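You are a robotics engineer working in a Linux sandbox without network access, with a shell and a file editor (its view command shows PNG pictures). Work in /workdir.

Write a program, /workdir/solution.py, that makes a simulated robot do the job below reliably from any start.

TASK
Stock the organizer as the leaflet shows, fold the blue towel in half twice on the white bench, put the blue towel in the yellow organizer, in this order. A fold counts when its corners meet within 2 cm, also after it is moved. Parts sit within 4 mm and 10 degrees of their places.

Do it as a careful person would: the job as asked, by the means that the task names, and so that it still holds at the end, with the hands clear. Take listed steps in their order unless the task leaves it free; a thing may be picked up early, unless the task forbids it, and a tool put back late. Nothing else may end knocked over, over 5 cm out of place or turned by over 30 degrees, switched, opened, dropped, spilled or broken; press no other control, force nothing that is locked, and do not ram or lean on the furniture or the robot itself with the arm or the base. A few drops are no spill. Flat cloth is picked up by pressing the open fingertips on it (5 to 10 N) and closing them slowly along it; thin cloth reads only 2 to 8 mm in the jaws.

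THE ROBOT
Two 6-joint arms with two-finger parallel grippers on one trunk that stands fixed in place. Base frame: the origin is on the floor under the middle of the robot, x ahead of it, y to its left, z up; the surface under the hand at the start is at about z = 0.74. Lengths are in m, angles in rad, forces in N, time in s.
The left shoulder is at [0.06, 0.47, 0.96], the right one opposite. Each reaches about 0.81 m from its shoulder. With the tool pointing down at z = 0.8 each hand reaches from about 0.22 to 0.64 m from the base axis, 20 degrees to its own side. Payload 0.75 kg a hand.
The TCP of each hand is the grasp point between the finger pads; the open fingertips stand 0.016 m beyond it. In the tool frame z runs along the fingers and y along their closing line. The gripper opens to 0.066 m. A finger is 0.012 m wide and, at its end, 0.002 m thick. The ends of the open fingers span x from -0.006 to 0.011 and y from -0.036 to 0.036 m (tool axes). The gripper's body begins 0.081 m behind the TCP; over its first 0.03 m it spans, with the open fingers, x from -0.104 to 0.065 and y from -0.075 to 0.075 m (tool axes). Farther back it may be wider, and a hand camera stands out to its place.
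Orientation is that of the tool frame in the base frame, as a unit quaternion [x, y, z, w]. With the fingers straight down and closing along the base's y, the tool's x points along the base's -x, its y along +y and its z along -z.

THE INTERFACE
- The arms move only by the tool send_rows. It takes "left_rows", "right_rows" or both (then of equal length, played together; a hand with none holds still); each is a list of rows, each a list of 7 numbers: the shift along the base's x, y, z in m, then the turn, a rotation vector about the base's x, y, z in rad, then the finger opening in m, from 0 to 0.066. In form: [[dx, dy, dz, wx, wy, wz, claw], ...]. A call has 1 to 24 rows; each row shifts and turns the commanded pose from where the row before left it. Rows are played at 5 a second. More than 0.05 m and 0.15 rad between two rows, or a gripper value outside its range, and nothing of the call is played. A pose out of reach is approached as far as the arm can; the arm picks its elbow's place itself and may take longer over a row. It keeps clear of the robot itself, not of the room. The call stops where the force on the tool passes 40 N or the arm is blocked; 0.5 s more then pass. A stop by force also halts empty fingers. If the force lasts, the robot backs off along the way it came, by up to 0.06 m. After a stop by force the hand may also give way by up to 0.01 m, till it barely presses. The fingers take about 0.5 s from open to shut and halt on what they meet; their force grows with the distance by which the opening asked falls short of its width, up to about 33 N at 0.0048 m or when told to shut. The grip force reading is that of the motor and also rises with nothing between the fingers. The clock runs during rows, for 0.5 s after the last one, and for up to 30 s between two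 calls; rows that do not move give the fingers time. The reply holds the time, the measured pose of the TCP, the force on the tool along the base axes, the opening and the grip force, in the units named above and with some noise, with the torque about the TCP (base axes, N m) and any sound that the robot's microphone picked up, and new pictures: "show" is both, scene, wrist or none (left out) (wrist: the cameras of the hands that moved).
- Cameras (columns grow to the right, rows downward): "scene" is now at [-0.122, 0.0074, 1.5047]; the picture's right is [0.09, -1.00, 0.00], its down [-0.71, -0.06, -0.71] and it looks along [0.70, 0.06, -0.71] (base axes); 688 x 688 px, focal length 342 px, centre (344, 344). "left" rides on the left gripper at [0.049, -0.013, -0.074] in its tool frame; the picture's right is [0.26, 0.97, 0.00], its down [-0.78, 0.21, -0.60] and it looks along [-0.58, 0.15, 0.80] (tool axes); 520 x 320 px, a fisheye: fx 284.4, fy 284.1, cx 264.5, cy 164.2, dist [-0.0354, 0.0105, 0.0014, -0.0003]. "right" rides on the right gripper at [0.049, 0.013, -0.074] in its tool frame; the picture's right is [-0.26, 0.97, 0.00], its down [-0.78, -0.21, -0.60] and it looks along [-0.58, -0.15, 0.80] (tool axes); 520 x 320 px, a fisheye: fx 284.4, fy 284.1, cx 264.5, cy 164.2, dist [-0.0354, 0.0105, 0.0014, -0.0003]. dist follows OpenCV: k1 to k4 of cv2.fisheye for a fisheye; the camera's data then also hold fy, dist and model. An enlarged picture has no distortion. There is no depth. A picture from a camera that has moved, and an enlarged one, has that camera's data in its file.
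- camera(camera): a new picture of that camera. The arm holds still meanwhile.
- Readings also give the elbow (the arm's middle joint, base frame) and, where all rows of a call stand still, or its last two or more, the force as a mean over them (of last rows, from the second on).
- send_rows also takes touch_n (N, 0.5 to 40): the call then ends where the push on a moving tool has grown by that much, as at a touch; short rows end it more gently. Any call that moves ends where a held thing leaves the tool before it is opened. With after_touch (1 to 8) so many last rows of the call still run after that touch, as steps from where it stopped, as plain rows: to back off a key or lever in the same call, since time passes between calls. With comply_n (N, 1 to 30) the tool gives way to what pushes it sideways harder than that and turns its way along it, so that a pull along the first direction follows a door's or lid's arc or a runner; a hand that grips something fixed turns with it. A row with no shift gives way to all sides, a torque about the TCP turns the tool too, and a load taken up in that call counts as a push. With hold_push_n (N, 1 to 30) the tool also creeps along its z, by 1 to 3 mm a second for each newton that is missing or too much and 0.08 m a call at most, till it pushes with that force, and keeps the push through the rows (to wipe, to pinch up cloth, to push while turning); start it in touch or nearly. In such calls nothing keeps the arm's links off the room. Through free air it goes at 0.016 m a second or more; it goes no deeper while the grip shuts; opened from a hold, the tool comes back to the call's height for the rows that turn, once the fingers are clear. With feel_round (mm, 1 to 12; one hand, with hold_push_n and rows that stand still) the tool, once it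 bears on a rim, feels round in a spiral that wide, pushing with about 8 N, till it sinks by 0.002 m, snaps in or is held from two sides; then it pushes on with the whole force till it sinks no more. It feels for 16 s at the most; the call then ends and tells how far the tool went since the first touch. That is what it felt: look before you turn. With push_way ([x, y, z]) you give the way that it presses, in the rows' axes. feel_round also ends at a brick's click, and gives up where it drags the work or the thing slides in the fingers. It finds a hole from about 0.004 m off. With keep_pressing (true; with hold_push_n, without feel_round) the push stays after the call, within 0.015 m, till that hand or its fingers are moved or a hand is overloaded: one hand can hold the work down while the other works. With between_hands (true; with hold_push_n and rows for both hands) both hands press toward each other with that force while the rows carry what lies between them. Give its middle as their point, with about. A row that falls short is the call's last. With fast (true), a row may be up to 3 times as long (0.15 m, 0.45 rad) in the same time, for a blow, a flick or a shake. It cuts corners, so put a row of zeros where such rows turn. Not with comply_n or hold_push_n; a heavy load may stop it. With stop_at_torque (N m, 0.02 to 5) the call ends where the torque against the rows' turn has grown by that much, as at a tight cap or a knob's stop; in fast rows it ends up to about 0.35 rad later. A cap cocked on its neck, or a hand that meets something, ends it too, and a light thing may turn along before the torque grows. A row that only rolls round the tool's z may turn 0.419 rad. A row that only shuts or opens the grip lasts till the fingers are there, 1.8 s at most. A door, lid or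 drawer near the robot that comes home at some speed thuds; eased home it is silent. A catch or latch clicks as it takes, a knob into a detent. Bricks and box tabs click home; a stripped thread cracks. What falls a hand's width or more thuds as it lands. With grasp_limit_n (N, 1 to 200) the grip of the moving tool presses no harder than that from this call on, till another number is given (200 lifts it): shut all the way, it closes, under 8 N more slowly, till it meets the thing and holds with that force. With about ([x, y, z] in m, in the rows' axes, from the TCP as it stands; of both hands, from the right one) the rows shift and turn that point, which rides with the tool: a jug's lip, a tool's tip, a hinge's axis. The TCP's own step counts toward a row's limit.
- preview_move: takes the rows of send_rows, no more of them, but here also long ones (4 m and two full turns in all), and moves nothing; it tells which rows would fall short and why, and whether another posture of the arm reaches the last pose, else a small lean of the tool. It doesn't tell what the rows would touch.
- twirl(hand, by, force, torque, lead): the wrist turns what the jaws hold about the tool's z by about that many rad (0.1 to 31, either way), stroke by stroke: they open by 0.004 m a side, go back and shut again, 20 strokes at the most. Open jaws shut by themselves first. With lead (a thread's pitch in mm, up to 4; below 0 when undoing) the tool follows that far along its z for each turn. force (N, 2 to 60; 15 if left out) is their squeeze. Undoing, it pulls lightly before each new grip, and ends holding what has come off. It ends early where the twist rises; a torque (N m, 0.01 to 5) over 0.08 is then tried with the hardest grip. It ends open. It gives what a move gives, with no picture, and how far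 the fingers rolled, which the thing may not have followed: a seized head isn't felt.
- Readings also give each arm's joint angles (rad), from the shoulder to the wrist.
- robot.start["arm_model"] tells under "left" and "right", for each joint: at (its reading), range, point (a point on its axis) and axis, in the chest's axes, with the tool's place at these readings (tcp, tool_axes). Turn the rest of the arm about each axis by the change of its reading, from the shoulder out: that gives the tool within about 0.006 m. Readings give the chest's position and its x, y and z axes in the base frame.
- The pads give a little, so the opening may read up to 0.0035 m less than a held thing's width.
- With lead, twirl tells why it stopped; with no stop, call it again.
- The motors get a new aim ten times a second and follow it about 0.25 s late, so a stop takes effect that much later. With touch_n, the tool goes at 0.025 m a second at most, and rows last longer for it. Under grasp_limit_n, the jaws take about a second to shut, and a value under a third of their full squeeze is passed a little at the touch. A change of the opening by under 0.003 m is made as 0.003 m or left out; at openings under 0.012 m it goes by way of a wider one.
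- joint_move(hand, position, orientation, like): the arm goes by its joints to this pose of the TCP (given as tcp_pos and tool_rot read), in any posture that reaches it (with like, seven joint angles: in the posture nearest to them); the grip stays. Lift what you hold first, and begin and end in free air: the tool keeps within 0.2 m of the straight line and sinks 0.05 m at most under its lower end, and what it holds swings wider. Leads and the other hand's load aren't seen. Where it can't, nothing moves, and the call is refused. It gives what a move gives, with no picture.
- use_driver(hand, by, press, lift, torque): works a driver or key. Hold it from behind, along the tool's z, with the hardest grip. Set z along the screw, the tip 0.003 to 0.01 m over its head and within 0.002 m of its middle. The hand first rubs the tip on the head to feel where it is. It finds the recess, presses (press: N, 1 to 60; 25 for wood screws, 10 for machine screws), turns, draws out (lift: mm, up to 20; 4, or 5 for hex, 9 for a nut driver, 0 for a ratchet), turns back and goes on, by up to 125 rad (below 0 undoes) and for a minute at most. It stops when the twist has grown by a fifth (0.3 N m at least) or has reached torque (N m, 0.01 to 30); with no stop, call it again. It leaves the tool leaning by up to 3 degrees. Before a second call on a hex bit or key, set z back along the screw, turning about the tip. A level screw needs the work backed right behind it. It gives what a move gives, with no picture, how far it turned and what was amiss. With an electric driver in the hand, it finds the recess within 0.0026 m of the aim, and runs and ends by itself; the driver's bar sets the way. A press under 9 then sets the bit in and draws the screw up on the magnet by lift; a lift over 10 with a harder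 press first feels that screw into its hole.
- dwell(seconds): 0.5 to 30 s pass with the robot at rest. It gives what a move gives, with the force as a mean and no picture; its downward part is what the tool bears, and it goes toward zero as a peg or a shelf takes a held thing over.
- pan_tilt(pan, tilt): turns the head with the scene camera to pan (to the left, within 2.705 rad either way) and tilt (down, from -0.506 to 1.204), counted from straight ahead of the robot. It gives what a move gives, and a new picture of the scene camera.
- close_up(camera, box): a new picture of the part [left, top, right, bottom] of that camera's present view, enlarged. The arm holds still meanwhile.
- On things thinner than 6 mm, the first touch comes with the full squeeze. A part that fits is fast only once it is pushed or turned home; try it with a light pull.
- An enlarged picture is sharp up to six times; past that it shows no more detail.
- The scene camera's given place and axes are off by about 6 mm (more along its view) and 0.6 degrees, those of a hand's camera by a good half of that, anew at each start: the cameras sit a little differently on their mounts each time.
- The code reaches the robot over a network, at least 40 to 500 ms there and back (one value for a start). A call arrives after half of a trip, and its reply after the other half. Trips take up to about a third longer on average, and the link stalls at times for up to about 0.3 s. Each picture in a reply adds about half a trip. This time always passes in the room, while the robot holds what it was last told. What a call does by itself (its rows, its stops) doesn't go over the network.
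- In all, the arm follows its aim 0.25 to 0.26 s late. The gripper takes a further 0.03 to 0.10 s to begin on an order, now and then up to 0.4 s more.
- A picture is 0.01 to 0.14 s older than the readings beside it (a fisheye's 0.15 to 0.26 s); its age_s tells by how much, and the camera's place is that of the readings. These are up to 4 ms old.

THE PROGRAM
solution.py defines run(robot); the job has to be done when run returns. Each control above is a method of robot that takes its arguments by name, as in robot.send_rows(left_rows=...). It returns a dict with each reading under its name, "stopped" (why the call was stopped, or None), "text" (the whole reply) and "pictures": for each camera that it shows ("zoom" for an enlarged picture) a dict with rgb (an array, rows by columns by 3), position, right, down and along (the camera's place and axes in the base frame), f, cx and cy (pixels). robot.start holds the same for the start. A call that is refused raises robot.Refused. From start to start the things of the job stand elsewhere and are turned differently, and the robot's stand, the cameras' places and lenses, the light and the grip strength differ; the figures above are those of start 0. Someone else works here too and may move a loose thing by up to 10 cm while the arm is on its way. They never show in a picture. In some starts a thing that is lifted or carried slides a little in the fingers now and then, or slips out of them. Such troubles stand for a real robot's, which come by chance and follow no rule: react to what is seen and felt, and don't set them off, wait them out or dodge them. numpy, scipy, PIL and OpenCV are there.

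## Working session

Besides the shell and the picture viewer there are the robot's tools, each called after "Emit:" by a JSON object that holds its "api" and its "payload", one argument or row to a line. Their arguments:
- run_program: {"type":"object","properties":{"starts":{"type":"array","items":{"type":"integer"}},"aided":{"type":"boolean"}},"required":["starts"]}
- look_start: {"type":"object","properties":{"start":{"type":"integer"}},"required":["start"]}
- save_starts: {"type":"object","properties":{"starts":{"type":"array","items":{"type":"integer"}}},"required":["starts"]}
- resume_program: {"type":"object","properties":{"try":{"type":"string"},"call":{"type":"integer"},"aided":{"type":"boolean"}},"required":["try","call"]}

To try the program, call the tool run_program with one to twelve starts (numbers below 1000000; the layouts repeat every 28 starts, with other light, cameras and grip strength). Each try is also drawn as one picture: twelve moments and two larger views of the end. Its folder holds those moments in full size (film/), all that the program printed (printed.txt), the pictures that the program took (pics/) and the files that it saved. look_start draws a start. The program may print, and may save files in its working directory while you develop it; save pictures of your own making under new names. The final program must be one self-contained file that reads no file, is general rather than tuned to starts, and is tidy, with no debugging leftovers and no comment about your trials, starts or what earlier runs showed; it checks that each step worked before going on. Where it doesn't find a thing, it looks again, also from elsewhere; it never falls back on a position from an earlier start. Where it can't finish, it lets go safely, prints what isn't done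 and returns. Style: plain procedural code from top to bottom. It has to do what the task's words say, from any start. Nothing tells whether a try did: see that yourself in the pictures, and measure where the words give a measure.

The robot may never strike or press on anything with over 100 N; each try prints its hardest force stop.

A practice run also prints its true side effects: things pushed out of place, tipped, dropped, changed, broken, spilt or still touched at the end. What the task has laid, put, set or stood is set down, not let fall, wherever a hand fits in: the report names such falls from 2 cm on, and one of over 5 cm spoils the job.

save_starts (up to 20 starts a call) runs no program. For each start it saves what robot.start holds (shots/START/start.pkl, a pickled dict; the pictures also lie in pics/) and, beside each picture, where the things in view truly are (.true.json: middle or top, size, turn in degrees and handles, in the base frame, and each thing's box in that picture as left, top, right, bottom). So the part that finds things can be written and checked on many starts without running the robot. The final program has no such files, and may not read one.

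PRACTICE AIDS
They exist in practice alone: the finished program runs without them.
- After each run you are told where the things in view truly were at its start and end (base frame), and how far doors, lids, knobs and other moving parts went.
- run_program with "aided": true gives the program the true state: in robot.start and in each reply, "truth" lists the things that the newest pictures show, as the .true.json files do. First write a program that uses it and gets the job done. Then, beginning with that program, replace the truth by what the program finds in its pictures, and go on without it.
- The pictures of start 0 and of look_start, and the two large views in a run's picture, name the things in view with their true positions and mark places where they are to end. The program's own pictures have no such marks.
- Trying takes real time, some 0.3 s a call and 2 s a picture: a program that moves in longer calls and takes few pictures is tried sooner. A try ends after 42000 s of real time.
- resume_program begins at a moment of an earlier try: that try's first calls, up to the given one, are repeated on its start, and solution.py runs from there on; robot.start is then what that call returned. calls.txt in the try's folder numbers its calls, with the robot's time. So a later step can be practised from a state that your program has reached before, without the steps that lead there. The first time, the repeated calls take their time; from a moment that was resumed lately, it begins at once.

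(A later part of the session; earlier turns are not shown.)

```bash
cd /workdir; cat dev/p3_stock.py
```

```text
# ---------------------------------------------------------------- keeping the gripper clear of things

# The gripper's rail, cameras and motor as boxes in the tool's axes: middle and half size.
BODY = [((0, 0, -0.096), (0.03, 0.075, 0.015)), ((0.056, 0, -0.082), (0.011, 0.025, 0.011)),
        ((-0.07, 0, -0.12), (0.034, 0.025, 0.025)), ((0, 0, -0.16), (0.04, 0.035, 0.05))]
MAP = level_grid((0.55, 0.05), 0.8, 0.002)[200:-200]
MARGINS = {0.002: np.inf, 0.005: 3.0, 0.009: 1.0, 0.015: 0.3}    # what it costs to come closer to a thing


def gripper_points(opening):
    parts = [finger_points(opening, side) for side in (-1, 1)]
    for middle, half in BODY:
        box = np.stack(np.meshgrid(*[np.linspace(-1, 1, int(size / 0.009) + 2) for size in half]), -1).reshape(-1, 3)
        parts.append(middle + box[(np.abs(box[:, 0]) == 1) | (box[:, 2] == 1)] * half)
    return np.vstack(parts)


def height_map(but=None):
    """How high things stand on the bench."""
    gap, local = organizer_gap(MAP), in_organizer(MAP)
    heights = np.where((-0.005 < gap) & (gap < 0) & (local[..., 0] > -0.058), WALL, ground(MAP))
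    behind, aside = np.moveaxis((MAP[..., :2] - LEAFLET['pose'][:2]) @ rot_z(LEAFLET['pose'][2])[:2, :2], -1, 0)
    heights = np.maximum(heights, BENCH + np.clip(3 * behind + 0.015, 0, 0.29) * (np.abs(aside) < 0.218))
    heights = np.maximum(heights, BENCH + 0.06 * TOP['towel'])
    for nipple in NIPPLES:
        if nipple is not but and nipple['state'] in ('loose', 'seated'):
            end = nipple['length'] / 2 * nipple['axis']
            offset = MAP[..., :2] - nipple['middle'][:2]
            along = np.clip(offset @ end[:2] / max(end[:2] @ end[:2], 1e-9), -1, 1)
            top = nipple['middle'][2] + abs(end[2]) + nipple['radius'] * norm(nipple['axis'][:2])
            heights = np.maximum(heights, top * (norm(offset - along[..., None] * end[:2]) < nipple['radius'] + 0.001))
    return heights.astype(np.float32)


def widened(heights, margin):
    return cv2.dilate(heights, cv2.getStructuringElement(cv2.MORPH_ELLIPSE, (2 * round(margin / 0.002) + 1,) * 2))


def height_at(heights, points):
    cells = np.clip(np.rint((points[..., :2] - MAP[0, 0, :2]) / 0.002).astype(int), 0, np.subtract(heights.shape, 1))
    return heights[cells[..., 0], cells[..., 1]]


def sunk(heights, points, positions, axes):
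    """How deep the tool's points lie under a height map, for each pose."""
    placed = positions[..., None, :] + points @ np.swapaxes(axes, -1, -2)
    return (height_at(heights, placed) - placed[..., 2]).max(-1)


def travel(robot, hand, goal, heights, load=(), grip=None):
    """Goes up, over what stands in the way, and down to a pose, with a load given as points in the tool's axes.
    Tells whether nothing stopped it."""
    start = tcp(hand)
    points = np.vstack([gripper_points(ARM[hand]['width']), gripper_points(grip or 0), np.reshape(load, (-1, 3))])
    positions, axes = map(np.array, zip(start, *line(hand, start, goal, 0.04)))
    need = positions[:, 2] + sunk(widened(heights, 0.022), points, positions, axes) + 0.018
    need = np.max([need, np.r_[need[1:], goal[0][2]], np.r_[start[0][2], need[:-1]]], axis=0)
    k = 0
    while k < len(need) - 1:
        ahead = k + 1 + np.argmax((need[k + 1:] - need[k]) / np.arange(1, len(need) - k))
        need[k:ahead + 1] = np.linspace(need[k], need[ahead], ahead - k + 1)
        k = ahead
    positions[:, 2] = need
    way = list(zip(positions, axes))
    path = (line(hand, start, way[0], 0.025) + way[:1]) * bool(need[0] > start[0][2] + 0.004) + way[1:]
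    if need[-1] > goal[0][2] + 0.004:
        path += way[-1:] + line(hand, way[-1], goal, 0.025)
    return not follow(robot, {hand: path + path[-1:]}, grip)['stopped']


def park(robot, hand):
    for _ in range(3):
        if norm(tcp(hand)[0] - parked(hand)[0]) > 0.05:
            travel(robot, hand, parked(hand), height_map())


def look_pose(hand, near, nipple, points, worth, opening, load=None):
    """A free pose close to this one from which the hand's camera sees enough of these points, by what each is worth."""
    shifts = np.array(np.meshgrid(np.arange(-0.04, 0.07, 0.02), np.arange(-0.045, 0.05, 0.015), np.arange(0, 0.17, 0.015)))
    shifts, turns = shifts.reshape(3, -1).T, np.array([0, -0.4, 0.4, -0.9, 0.9])[:, None]
    pivot, flat = points[np.argmax(worth)], rot_z(yaw_of(hand, near))
    positions = pivot + (near[0] - pivot + shifts * [-1, 1, 1] @ flat.T) @ np.swapaxes(rot_z(turns[:, 0]), 1, 2)
    positions, axes = positions.reshape(-1, 3), np.repeat(rot_z(turns[:, 0]) @ near[1], len(shifts), axis=0)
    carried = [] if load is None else [load]
    free = reaches(hand, positions, axes, REACH + 0.005)
    bulk = np.vstack([gripper_points(opening)] + carried)
    free[free] = sunk(widened(height_map(), 0.009), bulk, positions[free], axes[free]) < -0.015
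    camera, heights = ARM[hand]['camera'], height_map(nipple)
    local = (points - positions[:, None]) @ axes
    hidden = covered(camera, finger_hulls(opening) + carried, 8)
    hidden[:12], hidden[-12:], hidden[:, :12], hidden[:, -12:] = 1, 1, 1, 1
    seen = sample(camera, local, hidden, 1) == 0
    eyes = positions + axes @ camera['pos']
    for distance in np.arange(0.016, 0.13, 0.008):
        on_the_way = points + distance * unit(eyes[:, None] - points)
        seen &= height_at(heights, on_the_way) < on_the_way[..., 2]
    costs = 2 * np.maximum(1 - seen @ worth, 0) + (5 * norm(shifts) + 0.4 * np.abs(turns)).ravel() + 10 * ~free
    log('    look pose', mm(positions[np.argmin(costs)] - near[0]), '%.2f seen %.2f' % (costs.min(), (seen @ worth)[np.argmin(costs)]))
    return positions[np.argmin(costs)], axes[np.argmin(costs)]


def point_of(hand, point):
    """Where a point given in the tool's axes is."""
    position, axes = tcp(hand)
    return position + axes @ point


def lift(robot, hand, height, step=0.006):
    position, axes = tcp(hand)
    move(robot, hand, position + height * UP, axes, step)


def aim(robot, hand, point, target, within):
    """Brings a point of the tool over a target with the waist and the wrist, which have the least friction."""
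    def place(q):
        position, axes = forward(hand, q)
        return (position + axes @ point)[:2]

    for _ in range(4):
        q = inverse(hand, *tcp(hand))
        miss = target[:2] - place(q)
        if norm(miss) < within:
            break
        turns = np.eye(6)[[0, 4]]
        slopes = np.column_stack([place(q + 0.001 * turn) - place(q) for turn in turns]) / 0.001
        step = np.linalg.solve(slopes.T @ slopes + 0.0005 * np.eye(2), slopes.T @ miss)
        follow(robot, {hand: [forward(hand, q + np.clip(step, -0.04, 0.04) @ turns)]})


# ---------------------------------------------------------------- planning how to move a nipple

PADS = np.array([0.0015, 0, 0.008])    # the point of the tool that is put on a nipple's axis
GRIPS = [(tilt, depth) for tilt in (0, 0.15, 0.3, 0.42, 0.55, 0.68, 0.8, 0.95, -0.15, -0.3, -0.55, -0.8, -0.95)
         for depth in (0.009, 0.018, 0.032)]
UPRIGHT = rot_z(np.radians(np.arange(0, 360, 15)))
AWKWARD = np.array([10 * max(tilt - 0.35, 0) + 3 * max(-tilt, 0) for tilt, _ in GRIPS])    # for finding a hole


def opening_for(nipple):
    return 2 * nipple['radius'] + 0.013


def frames_of(nipple):
    """The turns that take an upright nipple to this one's pose and leave the fingers' closing line level."""
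    if nipple['axis'][2] > 0.7:
        return UPRIGHT
    return np.array([rot_z(bearing(nipple['axis']) + end) @ rot_y(way * np.pi / 2) for end in (0, np.pi) for way in (-1, 1)])


def grasps(hand, nipple, middle, frames, layers):
    """For each grip, the cost and the pose of the best way to hold the nipple at this place."""
    tilts, depths = np.array(GRIPS).T
    axes = frames @ (rot_y(-tilts) @ DOWN)[:, None]
    positions = middle + frames[..., 2] * (nipple['length'] / 2 - depths)[:, None, None] - axes @ PADS
    positions[..., 2] += 0.003 * (frames is not UPRIGHT)
    fine = reaches(hand, positions, axes) & reaches(hand, positions + 0.12 * UP, axes, REACH + 0.012)
    fine &= (depths < nipple['length'] / 2)[:, None]
    q = np.abs(inverse(hand, positions, axes))
    costs = np.where(fine, 0.3 * q[..., 3] + 0.1 * q[..., 5], np.inf)
    costs += (2 * tilts ** 2 + 0.3 * (tilts < 0) + np.select([depths < 0.01, depths > 0.02], [0.5, 0.2]))[:, None]
    costs += 2 * np.bincount(nipple['failed'], minlength=len(GRIPS))[:, None]
    points = gripper_points(opening_for(nipple))
    for margin, cost in MARGINS.items():
        left = np.isfinite(costs)
        costs[left] += np.where(sunk(layers[margin], points, positions[left], axes[left]) > -margin / 2, cost, 0)
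    best = np.arange(len(GRIPS)), costs.argmin(1)
    return costs[best], list(zip(positions[best], axes[best]))


def carry_plan(hand, picks, puts, middle):
    grip = np.argmin(picks[0] + puts[0])
    return {'cost': (picks[0] + puts[0])[grip], 'hand': hand, 'grip': grip, 'pick': picks[1][grip], 'put': puts[1][grip],
            'middle': middle}


def plan_move(nipple, aside=False):
    """The best way to the nipple's hole: straight there, or first to a free spot where it can be gripped anew."""
    heights = height_map(nipple)
    layers = {margin: widened(heights, margin) for margin in MARGINS}
    picks = {hand: grasps(hand, nipple, nipple['middle'], frames_of(nipple), layers) for hand in ARM}
    seats = {hand: grasps(hand, nipple, seat_of(nipple) + 0.004 * UP, UPRIGHT, layers) for hand in ARM}
    seats = {hand: (costs + AWKWARD, poses) for hand, (costs, poses) in seats.items()}
    best = min((carry_plan(hand, picks[hand], seats[hand], None) for hand in ARM), key=lambda plan: plan['cost'])
    if aside or nipple['axis'][2] < 0.7:
        best['cost'] = np.inf
    if best['cost'] > 3.5 and min(pick[0].min() for pick in picks.values()) < np.inf:
        spots = MAP[40:240:16, 120:540:16].reshape(-1, 3).copy()
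        spots[:, 2] = ground(spots)
        free = height_at(widened(heights, 0.04), spots) < np.minimum(spots[:, 2], FLOOR) + 0.001
        free &= (bench_margin(spots) > 0.035) & (norm(spots[:, :2] - nipple['middle'][:2]) > 0.08 * aside)
        for middle in spots[free] + nipple['length'] / 2 * UP:
            there = {hand: grasps(hand, nipple, middle, UPRIGHT, layers) for hand in ARM}
            plan = min((carry_plan(hand, picks[hand], there[hand], middle) for hand in ARM), key=lambda plan: plan['cost'])
            plan['cost'] += 2 + min(99, *((there[hand][0] + seats[hand][0]).min() for hand in ARM))
            plan['cost'] += 0.5 * norm(middle - nipple['middle'])
            best = min(best, plan, key=lambda plan: plan['cost'])
    return best


def next_move():
    """The nipple to move next and its plan: brass before black, and short before long unless that is hard."""
    todo = in_state('loose')
    row, options = [nipple for nipple in todo if nipple['kind'] == todo[0]['kind']], []
    for nipple in row:
        options.append((nipple, plan_move(nipple)))
        if options[-1][1]['cost'] < 12:
            break
    best = min(options, key=lambda option: option[1]['cost'])
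    if best[1]['cost'] < 50:
        return best
    for nipple in sorted(todo, key=lambda other: norm(other['middle'][:2] - row[0]['middle'][:2]))[1:]:
        if not nipple['moves'] and norm(nipple['middle'][:2] - row[0]['middle'][:2]) < 0.15:
            plan = plan_move(nipple, aside=True)
            if plan['cost'] < np.inf:
                return nipple, plan
    return row[0], None


# ---------------------------------------------------------------- keeping track of the things

def place_organizer(pose):
    ORGANIZER['pose'] = pose
    for nipple in NIPPLES:
        if nipple['state'] == 'seated':
            nipple['middle'] = seat_of(nipple)


def in_state(state):
    return [nipple for nipple in NIPPLES if nipple['state'] == state]


def look_over_bench(robot):
    """Parks the arms and finds the organizer, the leaflet and the towel with the scene camera. Returns its views."""
    for hand in ARM:
        park(robot, hand)
    for middle, half in (((0.55, 0.03), 0.31), ((0.5, 0.0), 0.45), ((0.5, -0.1), 0.26)):
        views = [scene_look(robot, middle, half), scene_look(robot, (0.66, -0.36), 0.26), scene_look(robot, (0.38, -0.42), 0.26)]
        pose = find_organizer(views[0])
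        if pose is not None and find_leaflet(views[:2]):
            break
    else:
        raise GiveUp('the organizer or the leaflet is not to be seen')
    if not in_state('seated') or organizer_gap(on_organizer(HALF_ORGANIZER * [[1, 1], [-1, -1], [1, -1], [-1, 1]], 0, pose)).max() > 0.015:
        place_organizer(pose)
    TOP['towel'] = is_blue(sample(views[0], MAP + 0.02 * UP)) & (bench_margin(MAP) > 0.03)
    return views


def bore_shows(view, nipple):
    """How much of a seated nipple's dark bore shows at the height of its top."""
    tops = level_grid(nipple['middle'], 0.0045, 0.001, FLOOR + nipple['length']).reshape(-1, 1, 3)
    bore, rim = (sample(view, tops + np.array(ring(0, radius, range(0, 360, 30)))[:, ::-1], view['classes'])[..., 2].mean(1)
                 for radius in (0.6 * nipple['bore'], nipple['radius'] - 0.001))
    return (bore - rim * (nipple['kind'] == 'brass')).max()


def check_nipples(views):
    """Counts the nipples as lost that don't show where they are thought to be."""
    for nipple in in_state('seated'):
        log('   check', nipple['name'], '%.2f' % bore_shows(views[0], nipple))
        if bore_shows(views[0], nipple) < 0.25:
            nipple['state'] = 'lost'
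    for nipple in in_state('loose'):
        others = [other for other in NIPPLES if other is not nipple]
        score = fit_resting([without(view, others) for view in views], nipple, row_of(nipple))[1]
        log('   check', nipple['name'], '%.2f' % score)
        if score < 0.15:
            nipple['state'] = 'lost'


def search_nipples(robot, hand_views):
    """Looks for the lost nipples on the bare bench, from the head and then from the hands, and at last anywhere."""
    views = look_over_bench(robot)
    check_nipples(views)
    views += hand_views
    corners = (HALF_ORGANIZER + 0.004) * [[1, 1], [-1, -1], [1, -1], [-1, 1]]
    known = [np.vstack([on_organizer(corners, z) for z in (BENCH, WALL)])]
    if TOP['towel'].any():
        known.append(np.vstack([MAP[TOP['towel']] + [0, y, z] for y, z in ((0.012, 0), (-0.012, 0), (0, 0.03))]))
    for hand, poses in ((None, []), ('right', [pair[1] for pair in SURVEY[::2]]), ('left', [pair[0] for pair in SURVEY[6:]])):
        if in_state('lost'):
            for pose in poses:
                travel(robot, hand, (np.add(pose[:3], [-0.02, 0, 0.02]), tool(*pose[3:])), height_map(), grip=OPEN)
                views.append(hand_look(robot, hand))
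            if hand:
                park(robot, hand)
            keep_views(views)
            find_nipples([blanked(view, known) for view in views], ['standing', 'lying'])
    find_nipples(views, ['standing', 'lying'])


def foot_of(nipple, held):
    """The lower end of a held nipple, whose middle and axis are given in the tool's axes."""
    return held[0] - nipple['length'] / 2 * held[1]


def fit_held(view, pose, nipple, held):
    """How the nipple sits in the fingers now: it may have slid along or across itself, or swung between the pads."""
    def sitting(rows):
        middles = held[0] - PADS + rows[:, :3] @ [np.cross([0, 1, 0], held[1]), [0, 1, 0], held[1]]
        return PADS + np.einsum('nij,nj->ni', rot_y(rows[:, 3]), middles), rot_y(rows[:, 3]) @ held[1]

    def score(rows):
        middles, axes = sitting(rows)
        middles, axes = pose[0] + middles @ pose[1].T, axes @ pose[1].T
        return (0.5 * nipple_scores([view], nipple, middles, axes) + 2 * nipple_edges(view, nipple, middles, axes)
                - 0.02 * np.log1p(np.abs(rows / steps)).sum(1))

    steps = np.array([0.001, 0.0005, 0.001, 0.01])
    rows = np.array(np.meshgrid(np.arange(-6, 7, 2), 0, np.arange(-12, 13, 2), np.arange(-60, 61, 4))).reshape(4, -1).T * steps
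    starts = [np.zeros(4), *rows[np.argsort(-score(rows))[:4]]]
    row = max((climb(score, start, steps, 3) for start in starts), key=lambda fit: fit[1])[0]
    return tuple(part[0] for part in sitting(row[None]))


def upright_at(nipple, held, axes, foot):
    """The tool's pose, near these axes, that has the held nipple upright with its foot there."""
    axis = axes @ held[1]
    axes = rot(unit(np.cross(axis, UP)) * np.arccos(min(axis[2], 1))) @ axes
    return foot - axes @ foot_of(nipple, held), axes


def look_at_held(robot, hand, nipple, held):
    """Returns the hand's view without the nipples, and how the held one sits in the fingers."""
    view, (position, axes) = hand_look(robot, hand), tcp(hand)
    held = fit_held(view, (position, axes), nipple, held)
    nipple.update(middle=position + axes @ held[0], axis=axes @ held[1])
    keep('over', hand, view, nipple, held)
    return without(view, NIPPLES), held


# ---------------------------------------------------------------- stocking the organizer

# Where to aim from a hole's middle, away from the shoulder and to the side, as long as the nipple lands on the rim.
NUDGES = 0.001 * np.array([(-0.4, 0), (-0.7, 0), (-0.5, 1.2), (-0.5, -1.2), (-2.2, 0), (1.2, 0), (-0.5, 0), (-1, 2.2), (-1, -2.2)])


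def holding(hand, nipple):
    return abs(ARM[hand]['width'] + 0.001 - 2 * nipple['radius']) < 0.003


def take(robot, nipple, plan, hand_views):
    """Looks at the nipple from close by and grips it. Returns its middle and axis in the tool's axes, or None."""
    hand, (position, axes), opening = plan['hand'], plan['pick'], opening_for(nipple)
    outline = nipple_outline(nipple, nipple['middle'], nipple['axis'], 0.003)
    hover = look_pose(hand, (position - 0.045 * axes[:, 2], axes), nipple, outline, np.full(len(outline), 1 / len(outline)), OPEN)
    travel(robot, hand, hover, height_map(), grip=OPEN)
    hand_views.append(hand_look(robot, hand))
    row, score = fit_closely(without(hand_views[-1], [other for other in NIPPLES if other is not nipple]), nipple)
    log('  look %.2f' % score, mm(row - row_of(nipple), 1)); keep('look', hand, hand_views[-1], nipple)
    if score < 1.05:
        nipple['not_at'].append(nipple['middle'][:2])
        nipple['state'] = 'lost'
        return None
    turn = rot_z((row - row_of(nipple))[2:].sum())
    offset, axes = turn @ (position - nipple['middle']), turn @ axes
    rest_at(nipple, row)
    position = nipple['middle'] + offset
    hand_views.clear()
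    hold_still(robot, hand, [opening])
    if travel(robot, hand, (position + 0.022 * UP, axes), height_map(nipple)):
        aim(robot, hand, PADS, position + axes @ PADS, 0.0012)
        move(robot, hand, position, axes, 0.012)
        aim(robot, hand, PADS, position + axes @ PADS, 0.0012)
        hold_still(robot, hand, [0, 0])
    log('    shut w', ARM[hand]['width'], mm(tcp(hand)[0] - position, 1))
    if not holding(hand, nipple):
        let_go_of(robot, hand, nipple, 'lost')
        return None
    plan['pick'] = position, axes = tcp(hand)
    nipple['state'] = 'held'
    middle, axis = (nipple['middle'] - position) @ axes * [1, 0, 1], unit(nipple['axis'] @ axes * [1, 0, 1])
    return middle, axis * np.sign(axis @ plan['put'][1][2])


def let_go_of(robot, hand, nipple, state):
    hold_still(robot, hand, [opening_for(nipple)])
    lift(robot, hand, 0.04, 0.02)
    nipple['state'] = state


def stand(robot, hand, nipple, held, axes, spot):
    """Stands the held nipple on the bench or in the tray."""
    foot = at(spot, ground(spot))
    travel(robot, hand, upright_at(nipple, held, axes, foot + 0.02 * UP), height_map(), nipple_outline(nipple, *held))
    if not holding(hand, nipple):
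        return let_go_of(robot, hand, nipple, 'lost')
    held = look_at_held(robot, hand, nipple, held)[1]
    move(robot, hand, *upright_at(nipple, held, axes, foot + 0.007 * UP), 0.008)
    lift(robot, hand, foot[2] - 0.002 - point_of(hand, foot_of(nipple, held))[2], 0.004)
    rest_at(nipple, point_of(hand, foot_of(nipple, held))[:2])
    log('    stood', mm(point_of(hand, foot_of(nipple, held)) - foot, 1))
    let_go_of(robot, hand, nipple, 'loose')


def sinks_in(robot, hand, foot, rim):
    """Lowers the foot of a held nipple under the rim's height, but no further than makes a light push if it is held up."""
    sent = point_of(hand, foot)[2]
    for level in rim - np.array([0.0035, 0.0065, 0.0095]):
        lift(robot, hand, min(level - sent, -0.001), 0.004)
        sent, height = level, point_of(hand, foot)[2]
        log('      sink', mm(height - rim, 1), ARM[hand]['force'])
        if height < rim - 0.005 or height > level + 0.0045:
            break
    return height < rim - 0.005


def measure_hole(robot, hand, nipple, held, axes):
    """Brings the held nipple over its hole, by way of a pose from which that shows. Returns what fit_block does."""
    ways = heading(np.linspace(0, 2 * np.pi, 16, endpoint=False)).T
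    empty = [other for other in NIPPLES if other['state'] != 'seated']
    rims = on_organizer(np.vstack([other['place'] + 1.2 * other['hole'] * ways for other in empty]), BLOCK + 0.001)
    worth = np.repeat([0.065 if other is nipple else 0.03 for other in empty], len(ways))
    over = upright_at(nipple, held, axes, on_organizer(nipple['place'], BLOCK + 0.018))
    aside = look_pose(hand, over, nipple, rims, worth, ARM[hand]['width'], nipple_outline(nipple, *held))
    views = []
    for pose in [aside, over][int(norm(aside[0] - over[0]) < 0.001):]:
        if holding(hand, nipple) and norm(tcp(hand)[0] - pose[0]) > 0.01:
            travel(robot, hand, pose, height_map(), nipple_outline(nipple, *held))
        if not holding(hand, nipple):
            return None, held
        view, held = look_at_held(robot, hand, nipple, held)
        views.append(view)
    return fit_block(views, nipple), held


def seat(robot, hand, nipple, held, axes):
    """Lowers the held nipple into its hole. Returns how it sits in the fingers if it is still held."""
    mouth = None
    for attempt, nudge in enumerate(NUDGES):
        h0, m0 = held, on_organizer(nipple['place'], BLOCK) if mouth is None else mouth
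        if attempt % 3 == 0:
            measured, held = measure_hole(robot, hand, nipple, held, axes)
        else:
            view, held = look_at_held(robot, hand, nipple, held)
            measured = fit_block([view], nipple)
        if not holding(hand, nipple):
            return let_go_of(robot, hand, nipple, 'lost')
        log('    over', None if measured is None else mm(measured[0] - m0, 1), 'dfoot', mm(foot_of(nipple, held) - foot_of(nipple, h0), 1))
        if measured is not None:
            mouth = measured[0]
            place_organizer(measured[1])
        elif attempt % 3 == 0:
            break
        outward, foot = rot_z(bearing(mouth - SHOULDER[hand]))[:, :2], foot_of(nipple, held)
        move(robot, hand, *upright_at(nipple, held, axes, mouth + (0.005 if attempt % 3 else 0.008) * UP), 0.006)
        aim(robot, hand, foot, mouth + outward @ nudge, 0.0005)
        log('      aimed', mm((point_of(hand, foot) - mouth) @ np.column_stack([outward, UP]), 1))
        went = sinks_in(robot, hand, foot, mouth[2])
        log('      ', went, mm((point_of(hand, foot) - mouth) @ np.column_stack([outward, UP]), 1))
        if went:
            lift(robot, hand, mouth[2] - BLOCK + FLOOR + 0.003 - point_of(hand, foot)[2], 0.005)
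            held = look_at_held(robot, hand, nipple, held)[1]
            log('      end', mm(point_of(hand, foot_of(nipple, held)) - mouth, 1), ARM[hand]['force'])
            if point_of(hand, foot_of(nipple, held))[2] < mouth[2] - 0.008:
                nipple.update(middle=seat_of(nipple), axis=UP)
                return let_go_of(robot, hand, nipple, 'seated')
        lift(robot, hand, mouth[2] + 0.018 - point_of(hand, foot_of(nipple, held))[2], 0.008)
    return held


def stock_organizer(robot, hand_views):
    views = look_over_bench(robot)
    find_nipples(views + hand_views, ['standing'])
    log('FOUND', ORGANIZER, LEAFLET); log_truth(); experiment(robot)
    while len(in_state('seated')) < len(NIPPLES):
        if in_state('lost'):
            log('SEARCH'); search_nipples(robot, hand_views); log_truth()
        if in_state('lost'):
            raise GiveUp(f"the {in_state('lost')[0]['name']} is not to be found")
        nipple, plan = next_move()
        nipple['moves'] += 1
        if nipple['moves'] > 8:
            raise GiveUp(f"the {nipple['name']} could not be put into its hole")
        if plan is None:
            log('NOPLAN', nipple['name'])
            nipple['not_at'].append(nipple['middle'][:2])
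            nipple['state'] = 'lost'
            continue
        hand, origin = plan['hand'], nipple['middle']
        log('MOVE', nipple['name'], hand, 'cost %.1f' % plan['cost'], GRIPS[plan['grip']], 'hole' if plan['middle'] is None else plan['middle'])
        park(robot, 'left' if hand == 'right' else 'right')
        hand_views.clear()
        held = take(robot, nipple, plan, hand_views)
        if held is not None and plan['middle'] is not None:
            stand(robot, hand, nipple, held, plan['put'][1], plan['middle'])
        elif held is not None:
            held = seat(robot, hand, nipple, held, plan['put'][1])
            if held is not None:
                log('BACK')
                nipple['failed'].append(plan['grip'])
                stand(robot, hand, nipple, held, plan['pick'][1], origin)
                look_over_bench(robot)
        if not in_state('loose') and not in_state('lost'):
            check_nipples(look_over_bench(robot))
```

```bash
cd /workdir; cat dev/p2_see.py
```

```text
# ---------------------------------------------------------------- the things on the bench

FLOOR, BLOCK, WALL = 0.744, 0.764, 0.77      # heights of the organizer
HALF_ORGANIZER = np.array([0.165, 0.128])    # its x runs from the labels to the tray
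THREAD = 0.0129                              # the length of a nipple's threaded ends
KINDS = {'brass': {'radius': 0.0106, 'bore': 0.0077, 'row': -0.130, 'hole': 0.01165},
         'black': {'radius': 0.0132, 'bore': 0.0103, 'row': -0.077, 'hole': 0.0143}}

# As the leaflet has it: brass in the front row, then black in the back row, each from 1.5 in at the left to 4 in.
NIPPLES = [dict(KINDS[kind], kind=kind, name=f'{1.5 + size / 2:g} in {kind} nipple', length=0.0254 * (1.5 + size / 2),
                place=np.array([KINDS[kind]['row'], 0.1 - 0.04 * size]), state='lost', middle=None, axis=UP,
                failed=[], not_at=[], moves=0)
           for kind in KINDS for size in range(6)]
ORGANIZER, LEAFLET, TOP, WHITE = {}, {}, {}, {}


def on_organizer(local, z, pose=None):
    """Points given in the organizer's axes, for one pose (x, y, yaw) of it or many."""
    x, y, yaw = np.moveaxis(np.asarray(ORGANIZER['pose'] if pose is None else pose), -1, 0).reshape(
        (3,) + np.shape(pose)[:-1] + (1,) * (np.ndim(local) - 1))
    a, b = np.moveaxis(np.asarray(local), -1, 0)
    return np.stack(np.broadcast_arrays(x + a * np.cos(yaw) - b * np.sin(yaw), y + a * np.sin(yaw) + b * np.cos(yaw), z), -1)


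def in_organizer(points):
    return (points[..., :2] - ORGANIZER['pose'][:2]) @ rot_z(ORGANIZER['pose'][2])[:2, :2]


def organizer_gap(points):
    outside = np.abs(in_organizer(points)) - HALF_ORGANIZER
    return norm(np.maximum(outside, 0)) + np.minimum(outside.max(-1), 0)


def ground(points):
    """The height of what a thing would rest on at these points."""
    return np.where(organizer_gap(points) > 0, BENCH, np.where(in_organizer(points)[..., 0] < -0.055, BLOCK, FLOOR))


def seat_of(nipple):
    return on_organizer(nipple['place'], FLOOR + nipple['length'] / 2)


# ---------------------------------------------------------------- reading pictures

def ramp(values, zero, one):
    return np.clip((values - zero) / (one - zero), 0, 1)


def white_of(cameras):
    colours = np.vstack([camera['rgb'][::4, ::4].reshape(-1, 3) for camera in cameras]) + 1.0
    colours = colours[np.ptp(colours, axis=1) < 0.3 * colours.max(1)]
    return np.median(colours[colours.mean(1) > 0.5 * np.percentile(colours.mean(1), 90)], 0).astype(np.float32)


def read_view(camera, source, hidden=None):
    """Adds the picture's colours relative to the bench's, and how pale, yellow, dark and grey each pixel is."""
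    colour = cv2.GaussianBlur(camera['rgb'].astype(np.float32), (0, 0), 0.8) / WHITE[source]
    light = colour.mean(2)
    warmth = (colour[..., 0] - colour[..., 2]) / (colour[..., 0] + colour[..., 2] + 0.1)
    yellow = ramp(warmth, 0.14, 0.3)
    dark = ramp(light, 0.38 - 0.03 * yellow, 0.28 - 0.06 * yellow)
    pale = ramp(light, 0.55, 0.68) * (1 - yellow) * ramp(warmth, -0.15, -0.08)
    classes = np.dstack([pale, yellow * (1 - dark), dark, np.maximum(1 - pale - dark - yellow * (1 - dark), 0)])
    seen = np.ones_like(light) if hidden is None else 1 - hidden.astype(np.float32)
    return dict(camera, colour=np.dstack([colour, seen]), classes=classes * seen[..., None])


# Cross sections of a finger: z, its least and most x, and its least and most y counted from the pad.
FINGER = np.array([(0.016, -0.004, 0.008, 0.0, 0.003), (-0.034, -0.024, 0.022, 0.006, 0.02), (-0.081, -0.026, 0.026, 0.008, 0.028)])


def finger_points(opening, side):
    return np.array([(x, side * (opening / 2 + y), z) for z in np.linspace(0.016, -0.081, 17)
                     for x0, x1, y0, y1 in [[np.interp(-z, -FINGER[:, 0], FINGER[:, k]) for k in range(1, 5)]]
                     for x in np.linspace(x0, x1, 4) for y in (y0, y1)])


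def finger_hulls(opening):
    return [points[points[:, 2] > -0.05] for points in (finger_points(opening, side) for side in (-1, 1))]


def hand_look(robot, hand):
    return read_view(hand_view(robot, hand), hand, covered(ARM[hand]['camera'], finger_hulls(ARM[hand]['width']), 2))


def blanked(view, clouds):
    seen = 1 - covered(view, clouds)[..., None]
    return dict(view, colour=view['colour'] * seen, classes=view['classes'] * seen)


def scene_look(robot, middle, half):
    return read_view(scene_zoom(robot, at(middle, BENCH + 0.02), half), 'scene')


def climb(score, start, steps, rounds=4):
    """Goes uphill on a function that scores many parameter rows at once, with ever shorter steps."""
    moves = np.array(np.meshgrid(*[[0, -1, 1]] * len(start))).reshape(len(start), -1).T
    best, steps = np.array(start, float), np.array(steps, float)
    for _ in range(rounds):
        for _ in range(8):
            scores = score(best + moves * steps)
            best = best + moves[np.argmax(scores)] * steps
            if np.argmax(scores) == 0:
                break
        steps = steps / 2
    return best, scores.max()


def edge_strength(view, points, outward):
    """The change in colour across contours, and whether both of their sides are in sight."""
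    inside, outside = (sample(view, points + way * outward, view['colour']) for way in (-1, 1))
    return (outside - inside)[..., :3], np.minimum(inside[..., 3], outside[..., 3]) > 0.99


# ---------------------------------------------------------------- finding the bench, the organizer and the leaflet

def find_bench(views):
    """Finds the near, left and right edges of the bench's top, each as a point and the way inward from it."""
    grid = level_grid((0.55, 0.1), 0.9, 0.004)[115:-170]
    pale = np.max([sample(view, grid, view['classes'])[..., 0] for view in views], axis=0) > 0.5
    _, labels, stats, _ = cv2.connectedComponentsWithStats(cv2.morphologyEx(pale.astype(np.uint8), cv2.MORPH_OPEN, np.ones((5, 5))))
    points = grid[np.isin(labels, 1 + np.flatnonzero(stats[1:, 4] > 2000)), :2]
    yaw = min(np.radians(np.arange(-10, 10.1, 0.25)),
              key=lambda yaw: np.mean(points @ heading(yaw)) - np.percentile(points @ heading(yaw), 0.3))
    TOP['inward'] = np.array([heading(yaw), heading(yaw + np.pi / 2), heading(yaw - np.pi / 2)])
    TOP['edges'] = np.percentile(points @ TOP['inward'].T, 0.1, axis=0)


def bench_margin(points):
    return (points[..., :2] @ TOP['inward'].T - TOP['edges']).min(-1)


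def organizer_pattern(local):
    holes = np.min([norm(local - nipple['place']) - nipple['hole'] for nipple in NIPPLES], axis=0)
    outside = (np.abs(local) - HALF_ORGANIZER).max(-1)
    return np.select([holes < 0, outside < 0, outside < 0.024], [-3.0, 1.0, -1.5], 0.0).astype(np.float32)


def organizer_likeness(view, points):
    classes, colour = sample(view, points, view['classes']), sample(view, points, view['colour'])
    return classes[..., 1] * (2 * ramp(colour[..., 0], 0.75, 0.95) - 1) - classes[..., 0]


def fit_holes(view, pose, turn):
    """Lays the holes' rims on their edges in a picture. Returns the organizer's pose and the rims' contrast."""
    ways = heading(np.linspace(0, 2 * np.pi, 24, endpoint=False)).T
    rims = np.vstack([nipple['place'] + nipple['hole'] * ways for nipple in NIPPLES])
    outward = on_organizer(0.0008 * np.tile(ways, (len(NIPPLES), 1)), 0, (0, 0, pose[2]))

    def poses(rows):
        yaw = pose[2] + rows[:, 2]
        return np.column_stack([pose[:2] + rows[:, :2] + 0.1 * (heading(yaw).T - heading(pose[2])), yaw])

    def score(rows):
        change, seen = edge_strength(view, on_organizer(rims, BLOCK, poses(rows)), outward)
        return (np.clip(change[..., 0], -0.2, 0.7) * seen).sum(1) / max(seen[0].sum(), 24)

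    best, contrast = max((climb(score, [x, y, 0], [0.0015, 0.0015, turn], 5) for x in (-0.002, 0.002) for y in (-0.002, 0.002)),
                         key=lambda fit: fit[1])
    return poses(best[None])[0], contrast


def fit_block(views, nipple):
    """Measures the holes' rims from close by. Returns the mouth of the nipple's hole and the organizer's pose, or None."""
    pose, contrast = fit_holes(views[0], ORGANIZER['pose'], 0)
    if contrast < 0.05 or norm(pose - ORGANIZER['pose']) > 0.015:
        return None
    ways = heading(np.linspace(0, 2 * np.pi, 32, endpoint=False)).T
    mouth, empty = on_organizer(nipple['place'], BLOCK, pose), [other for other in NIPPLES if other['state'] != 'seated']
    rims = on_organizer(np.vstack([other['place'] + other['hole'] * ways for other in empty] * len(views)), BLOCK, pose) - mouth
    outward = on_organizer(np.tile(ways, (len(empty) * len(views), 1)), 0, (0, 0, pose[2]))
    eyes = np.repeat([view['pos'] for view in views], len(rims) // len(views), axis=0)
    usual, across = np.array([0.003, 0.003, 0.002, 0.008, 0.008, 0.01]), np.arange(-0.003, 0.00301, 0.0001)

    def placed(x):
        return mouth + x[:3] + rims @ rot(x[3:]).T

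    x = np.zeros(6)
    for _ in range(3):
        strips = np.split(placed(x)[:, None] + across[:, None] * outward[:, None], len(views))
        colour = np.vstack([sample(view, strip, view['colour']) for view, strip in zip(views, strips)])
        rise = colour[:, 8:, 0] - colour[:, :-8, 0]
        clear = (colour[..., 3].min(1) > 0.99) & (rise.max(1) > 0.05)
        if clear.sum() < (40 if len(views) == 1 else 20):
            return None
        weights = np.maximum(rise - 0.6 * rise.max(1, keepdims=True), 1e-9)
        edges = placed(x) + (weights @ across[4:-4] / weights.sum(1))[:, None] * outward
        normals = unit(np.cross(np.cross(UP, outward), edges - eyes))
        fit = least_squares(lambda x: np.r_[((placed(x) - edges) * normals).sum(1)[clear] / 0.0002, x / usual], x,
                            loss='soft_l1', x_scale=usual)
        x = fit.x
    if np.median(np.abs(fit.fun)) > 1.5:
        return None
    yaw = pose[2] + x[5]
    return mouth + x[:3], np.r_[on_organizer(-nipple['place'], 0, np.r_[mouth[:2] + x[:2], yaw])[:2], yaw]


def find_organizer(view):
    grid = level_grid((0.5, 0.0), 0.46, 0.004, BLOCK)
    likeness, best = organizer_likeness(view, grid), (0, None)
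    patch = level_grid((0.002, 0.002), 0.236, 0.004)[..., :2]
    for yaw in np.radians(np.arange(-180, 180, 3)):
        pattern = organizer_pattern(patch @ rot_z(yaw)[:2, :2])
        _, score, _, (column, row) = cv2.minMaxLoc(cv2.matchTemplate(likeness, pattern, cv2.TM_CCORR))
        if score / np.abs(pattern).sum() > best[0]:
            best = score / np.abs(pattern).sum(), np.r_[grid[row, column, :2] - patch[0, 0], yaw]
    if best[0] < 0.3:
        return None
    pose, contrast = fit_holes(view, best[1], 0.012)
    return pose if contrast > 0.15 else best[1]


def find_leaflet(views):
    """Finds the shadow under the leaflet's lower edge."""
    best = (0,)
    for yaw in np.radians(np.arange(-24, 24.1, 0.5)):
        grid = (level_grid((0, 0), 0.45, 0.002)[110:-110] - BENCH * UP) @ rot_z(yaw).T + [0.72, -0.08, BENCH]
        light = np.max([sample(view, grid, view['colour'])[..., 2] for view in views], axis=0)
        step = np.clip(light[2:] - light[:-2], -0.15, 0.15) * (light[2:] > 0.6) * (light[:-2] > 0.3)
        along = cv2.blur(step, (210, 1), borderType=cv2.BORDER_CONSTANT)
        _, score, _, (column, row) = cv2.minMaxLoc(along - 0.25 * np.maximum(grid[1:-1, :, 0] - 0.7, 0))
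        best = max(best, (score, *grid[row, column, :2], yaw))
    if best[0] > 0.05:
        LEAFLET['pose'] = np.array(best[1:])
    return best[0] > 0.05


# ---------------------------------------------------------------- finding nipples

def nipple_outline(nipple, middle, axis, margin=0.0):
    frame = nipple_axes(middle + [0.3, 0.5, 0.7], middle, axis)[0]
    rings = [ring(way * nipple['length'] / 2, nipple['radius'] + margin, range(0, 360, 20)) for way in (-1, 0, 1)]
    return middle + np.vstack(rings) @ frame


def without(view, nipples):
    """The view with these nipples blanked out."""
    return blanked(view, [nipple_outline(nipple, nipple['middle'], nipple['axis'], 0.0012)
                          for nipple in nipples if nipple['state'] != 'lost'])


def nipple_axes(eye, middles, axes):
    """Each nipple's axis toward the end that faces the eye, the way across it to the eye, and the way to its side."""
    toward = unit(eye - middles)
    facing = (toward * axes).sum(-1, keepdims=True)
    axes = axes * np.where(facing < 0, -1, 1)
    front = unit(toward - np.abs(facing) * axes)
    return np.stack([axes, front, np.cross(axes, front)], -2), np.abs(facing)


def ring(along, radius, degrees):
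    return [(along, radius * np.cos(angle), radius * np.sin(angle)) for angle in np.radians(degrees)]


def nipple_pattern(nipple):
    """Points on and round a nipple, how each counts when pale, yellow, dark or grey, and if it is on the end face."""
    half, radius, brass = nipple['length'] / 2, nipple['radius'], nipple['kind'] == 'brass'
    body = (-1, 1, -0.6, -0.6) if brass else (-1, -1, 1, -0.2)
    thread = body if brass else (-0.4, -1, -0.4, 1)
    round_it = (0.7, -0.5, 0, 0.5) if brass else (0.7, 0, -0.5, 0.2)
    parts = [(ring(half, 0.7 * nipple['bore'], range(0, 360, 45)) + ring(half, 0, [0, 0]), (-1, -0.6, 1, -0.6), 1),
             (ring(half, (radius + nipple['bore']) / 2, range(0, 360, 45)), (0, 1, -0.5, 0) if brass else (-1, -1, 1, 0.3), 1),
             (ring(half, radius + 0.002, range(90, 271, 30)), round_it, 1),
             (ring(-half - 0.001, radius + 0.002, range(-60, 61, 20)), round_it, 0)]
    for along in (0.003 - half, 0.011 - half, half - 0.011, half - 0.004):
        parts.append((ring(along, radius, (-45, 0, 45)), thread, 0))
    for along in np.linspace(0.017 - half, half - 0.017, 4):
        parts.append((ring(along, radius, (-50, 0, 50)), body, 0))
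    for along in np.linspace(0.003 - half, half - 0.003, 6):
        parts.append((ring(along, radius + 0.002, (-90, 90)), round_it, 0))
    return [np.array([part[k] if k else point for part in parts for point in part[0]]) for k in range(3)]


def nipple_scores(views, nipple, middles, axes):
    """How well the nipple fits the pictures in each of these poses, from -1 to about 0.8."""
    local, worth, on_end = nipple_pattern(nipple)
    parts, total, weight = np.column_stack([worth[:, 0] <= 0, worth[:, 0] > 0]).astype(float), 0, 0
    for view in views:
        frames, facing = nipple_axes(view['pos'], middles, axes)
        classes = sample(view, middles[:, None] + local @ frames, view['classes'])
        shown = np.where(on_end, ramp(facing, 0.1, 0.5), ramp(facing, 1, 0.85))
        total = total + (shown * (classes * worth).sum(2)) @ parts
        weight = weight + (shown * classes.sum(2)) @ parts
    return total / np.maximum(weight, [25, 12]) @ [0.7, 0.3]


def resting(nipple, rows):
    """The middles and axes for rows of x, y (standing) or x, y, heading (lying)."""
    lying = rows.shape[1] == 3
    middles = np.column_stack([rows[:, :2], ground(rows) + (nipple['radius'] if lying else nipple['length'] / 2)])
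    return middles, np.column_stack([heading(rows[:, 2]).T, 0 * rows[:, 2]]) if lying else UP + 0 * middles


def row_of(nipple):
    return nipple['middle'][:2] if nipple['axis'][2] > 0.7 else np.r_[nipple['middle'][:2], bearing(nipple['axis'])]


def rest_at(nipple, row):
    middles, axes = resting(nipple, row[None])
    nipple.update(state='loose', middle=middles[0], axis=axes[0])


def fit_resting(views, nipple, row, step=0.002):
    return climb(lambda rows: nipple_scores(views, nipple, *resting(nipple, rows)), row, [step, step, 0.08][:len(row)], 3)


def likelihood(views, nipple, rows):
    """The score of resting places, less what speaks against them."""
    missed = sum(norm(rows[:, :2] - place) < 0.025 for place in nipple['not_at'])
    return nipple_scores(views, nipple, *resting(nipple, rows)) - 0.12 * missed


def best_place(views, nipple, lying):
    """Where on the bench or in the tray the nipple fits the pictures best: a row for resting, and its score."""
    grid = level_grid((0.55, -0.15), 0.54, 0.004)[45:-45]
    grid[..., 2] = ground(grid)
    body = np.array((-1, 1, -0.3, -0.3) if nipple['kind'] == 'brass' else (-1, -1, 0.7, 0.7), np.float32)
    bore = np.array((-1, -0.3, 1, -0.3), np.float32)
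    probes = [(nipple['radius'], body)] if lying else [(nipple['length'], bore), (0.6 * nipple['length'], body), (0.01, body)]
    votes = sum(sample(view, grid + height * UP, view['classes']) @ worth for view in views for height, worth in probes)
    votes = cv2.GaussianBlur(votes, (0, 0), 1) - cv2.blur(votes, (11, 11))
    peaks = (votes == cv2.dilate(votes, np.ones((3, 3)))) & (bench_margin(grid) > 0)
    rows = grid[peaks][np.argsort(-votes[peaks])[:40], :2]
    rows = (rows[:, None] + level_grid((0, 0), 0.004, 0.004)[..., :2].reshape(-1, 2) + 0.002).reshape(-1, 2)
    if lying:
        rows = np.array([(*row, angle) for row in rows for angle in np.arange(0, np.pi, 0.2)])
    rows = rows[np.argsort(-likelihood(views, nipple, rows))[:6]]
    rows = np.array([fit_resting(views, nipple, row)[0] for row in rows])
    scores = likelihood(views, nipple, rows)
    return rows[np.argmax(scores)], scores.max()


def find_nipples(views, postures):
    """Looks for the lost nipples, taking the best fit first and blanking it out for the others."""
    views, fits = [without(view, NIPPLES) for view in views], {}
    while True:
        lost = [nipple for nipple in NIPPLES if nipple['state'] == 'lost']
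        for nipple in lost:
            row, score = fits.get(nipple['name'], (None, 1))
            if row is None or likelihood(views, nipple, row[None])[0] < max(score - 0.05, 0.55):
                fits[nipple['name']] = max((best_place(views, nipple, posture == 'lying') for posture in postures),
                                           key=lambda fit: fit[1])
        nipple = max(lost, key=lambda nipple: fits[nipple['name']][1], default=None)
        if nipple is None or fits[nipple['name']][1] < 0.33:
            return
        rest_at(nipple, fits[nipple['name']][0])
        views = [without(view, [nipple]) for view in views]


def nipple_edges(view, nipple, middles, axes):
    """How sharply a nipple's rims, the ends of its threads and its sides show in a picture, for each of these poses."""
    half, radius, front = nipple['length'] / 2, nipple['radius'], range(-60, 61, 10)
    arcs = np.array(ring(half, radius - 0.0004, range(0, 360, 15)) + ring(half, nipple['bore'], range(0, 360, 15))
                    + ring(half - THREAD, radius, front) + ring(THREAD - half, radius, front) + ring(-half, radius - 0.0004, front))
    sides = np.vstack([ring(along, radius, (-80, 80)) for along in np.linspace(0.002 - half, half - 0.004, 14)])
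    frames = nipple_axes(view['pos'], middles, axes)[0]
    points = middles[:, None] + np.vstack([arcs, sides]) @ frames
    tangents = np.vstack([np.cross([1, 0, 0], arcs), 0 * sides + [1, 0, 0]]) @ frames
    change, seen = edge_strength(view, points, 0.0005 * unit(np.cross(tangents, points - view['pos'])))
    return (np.sqrt(np.minimum(norm(change), 0.6)) * seen).sum(1) / np.maximum(seen.sum(1), 30)


def fit_closely(view, nipple):
    """Fits a resting nipple in a hand's picture. Returns its row and a score, which is over 1 if it is really there."""
    def score(rows):
        poses = resting(nipple, rows)
        return nipple_scores([view], nipple, *poses) + 2 * nipple_edges(view, nipple, *poses)

    row = fit_resting([view], nipple, row_of(nipple))[0]
    return climb(score, row, [0.001, 0.001, 0.03][:len(row)], 4)
```

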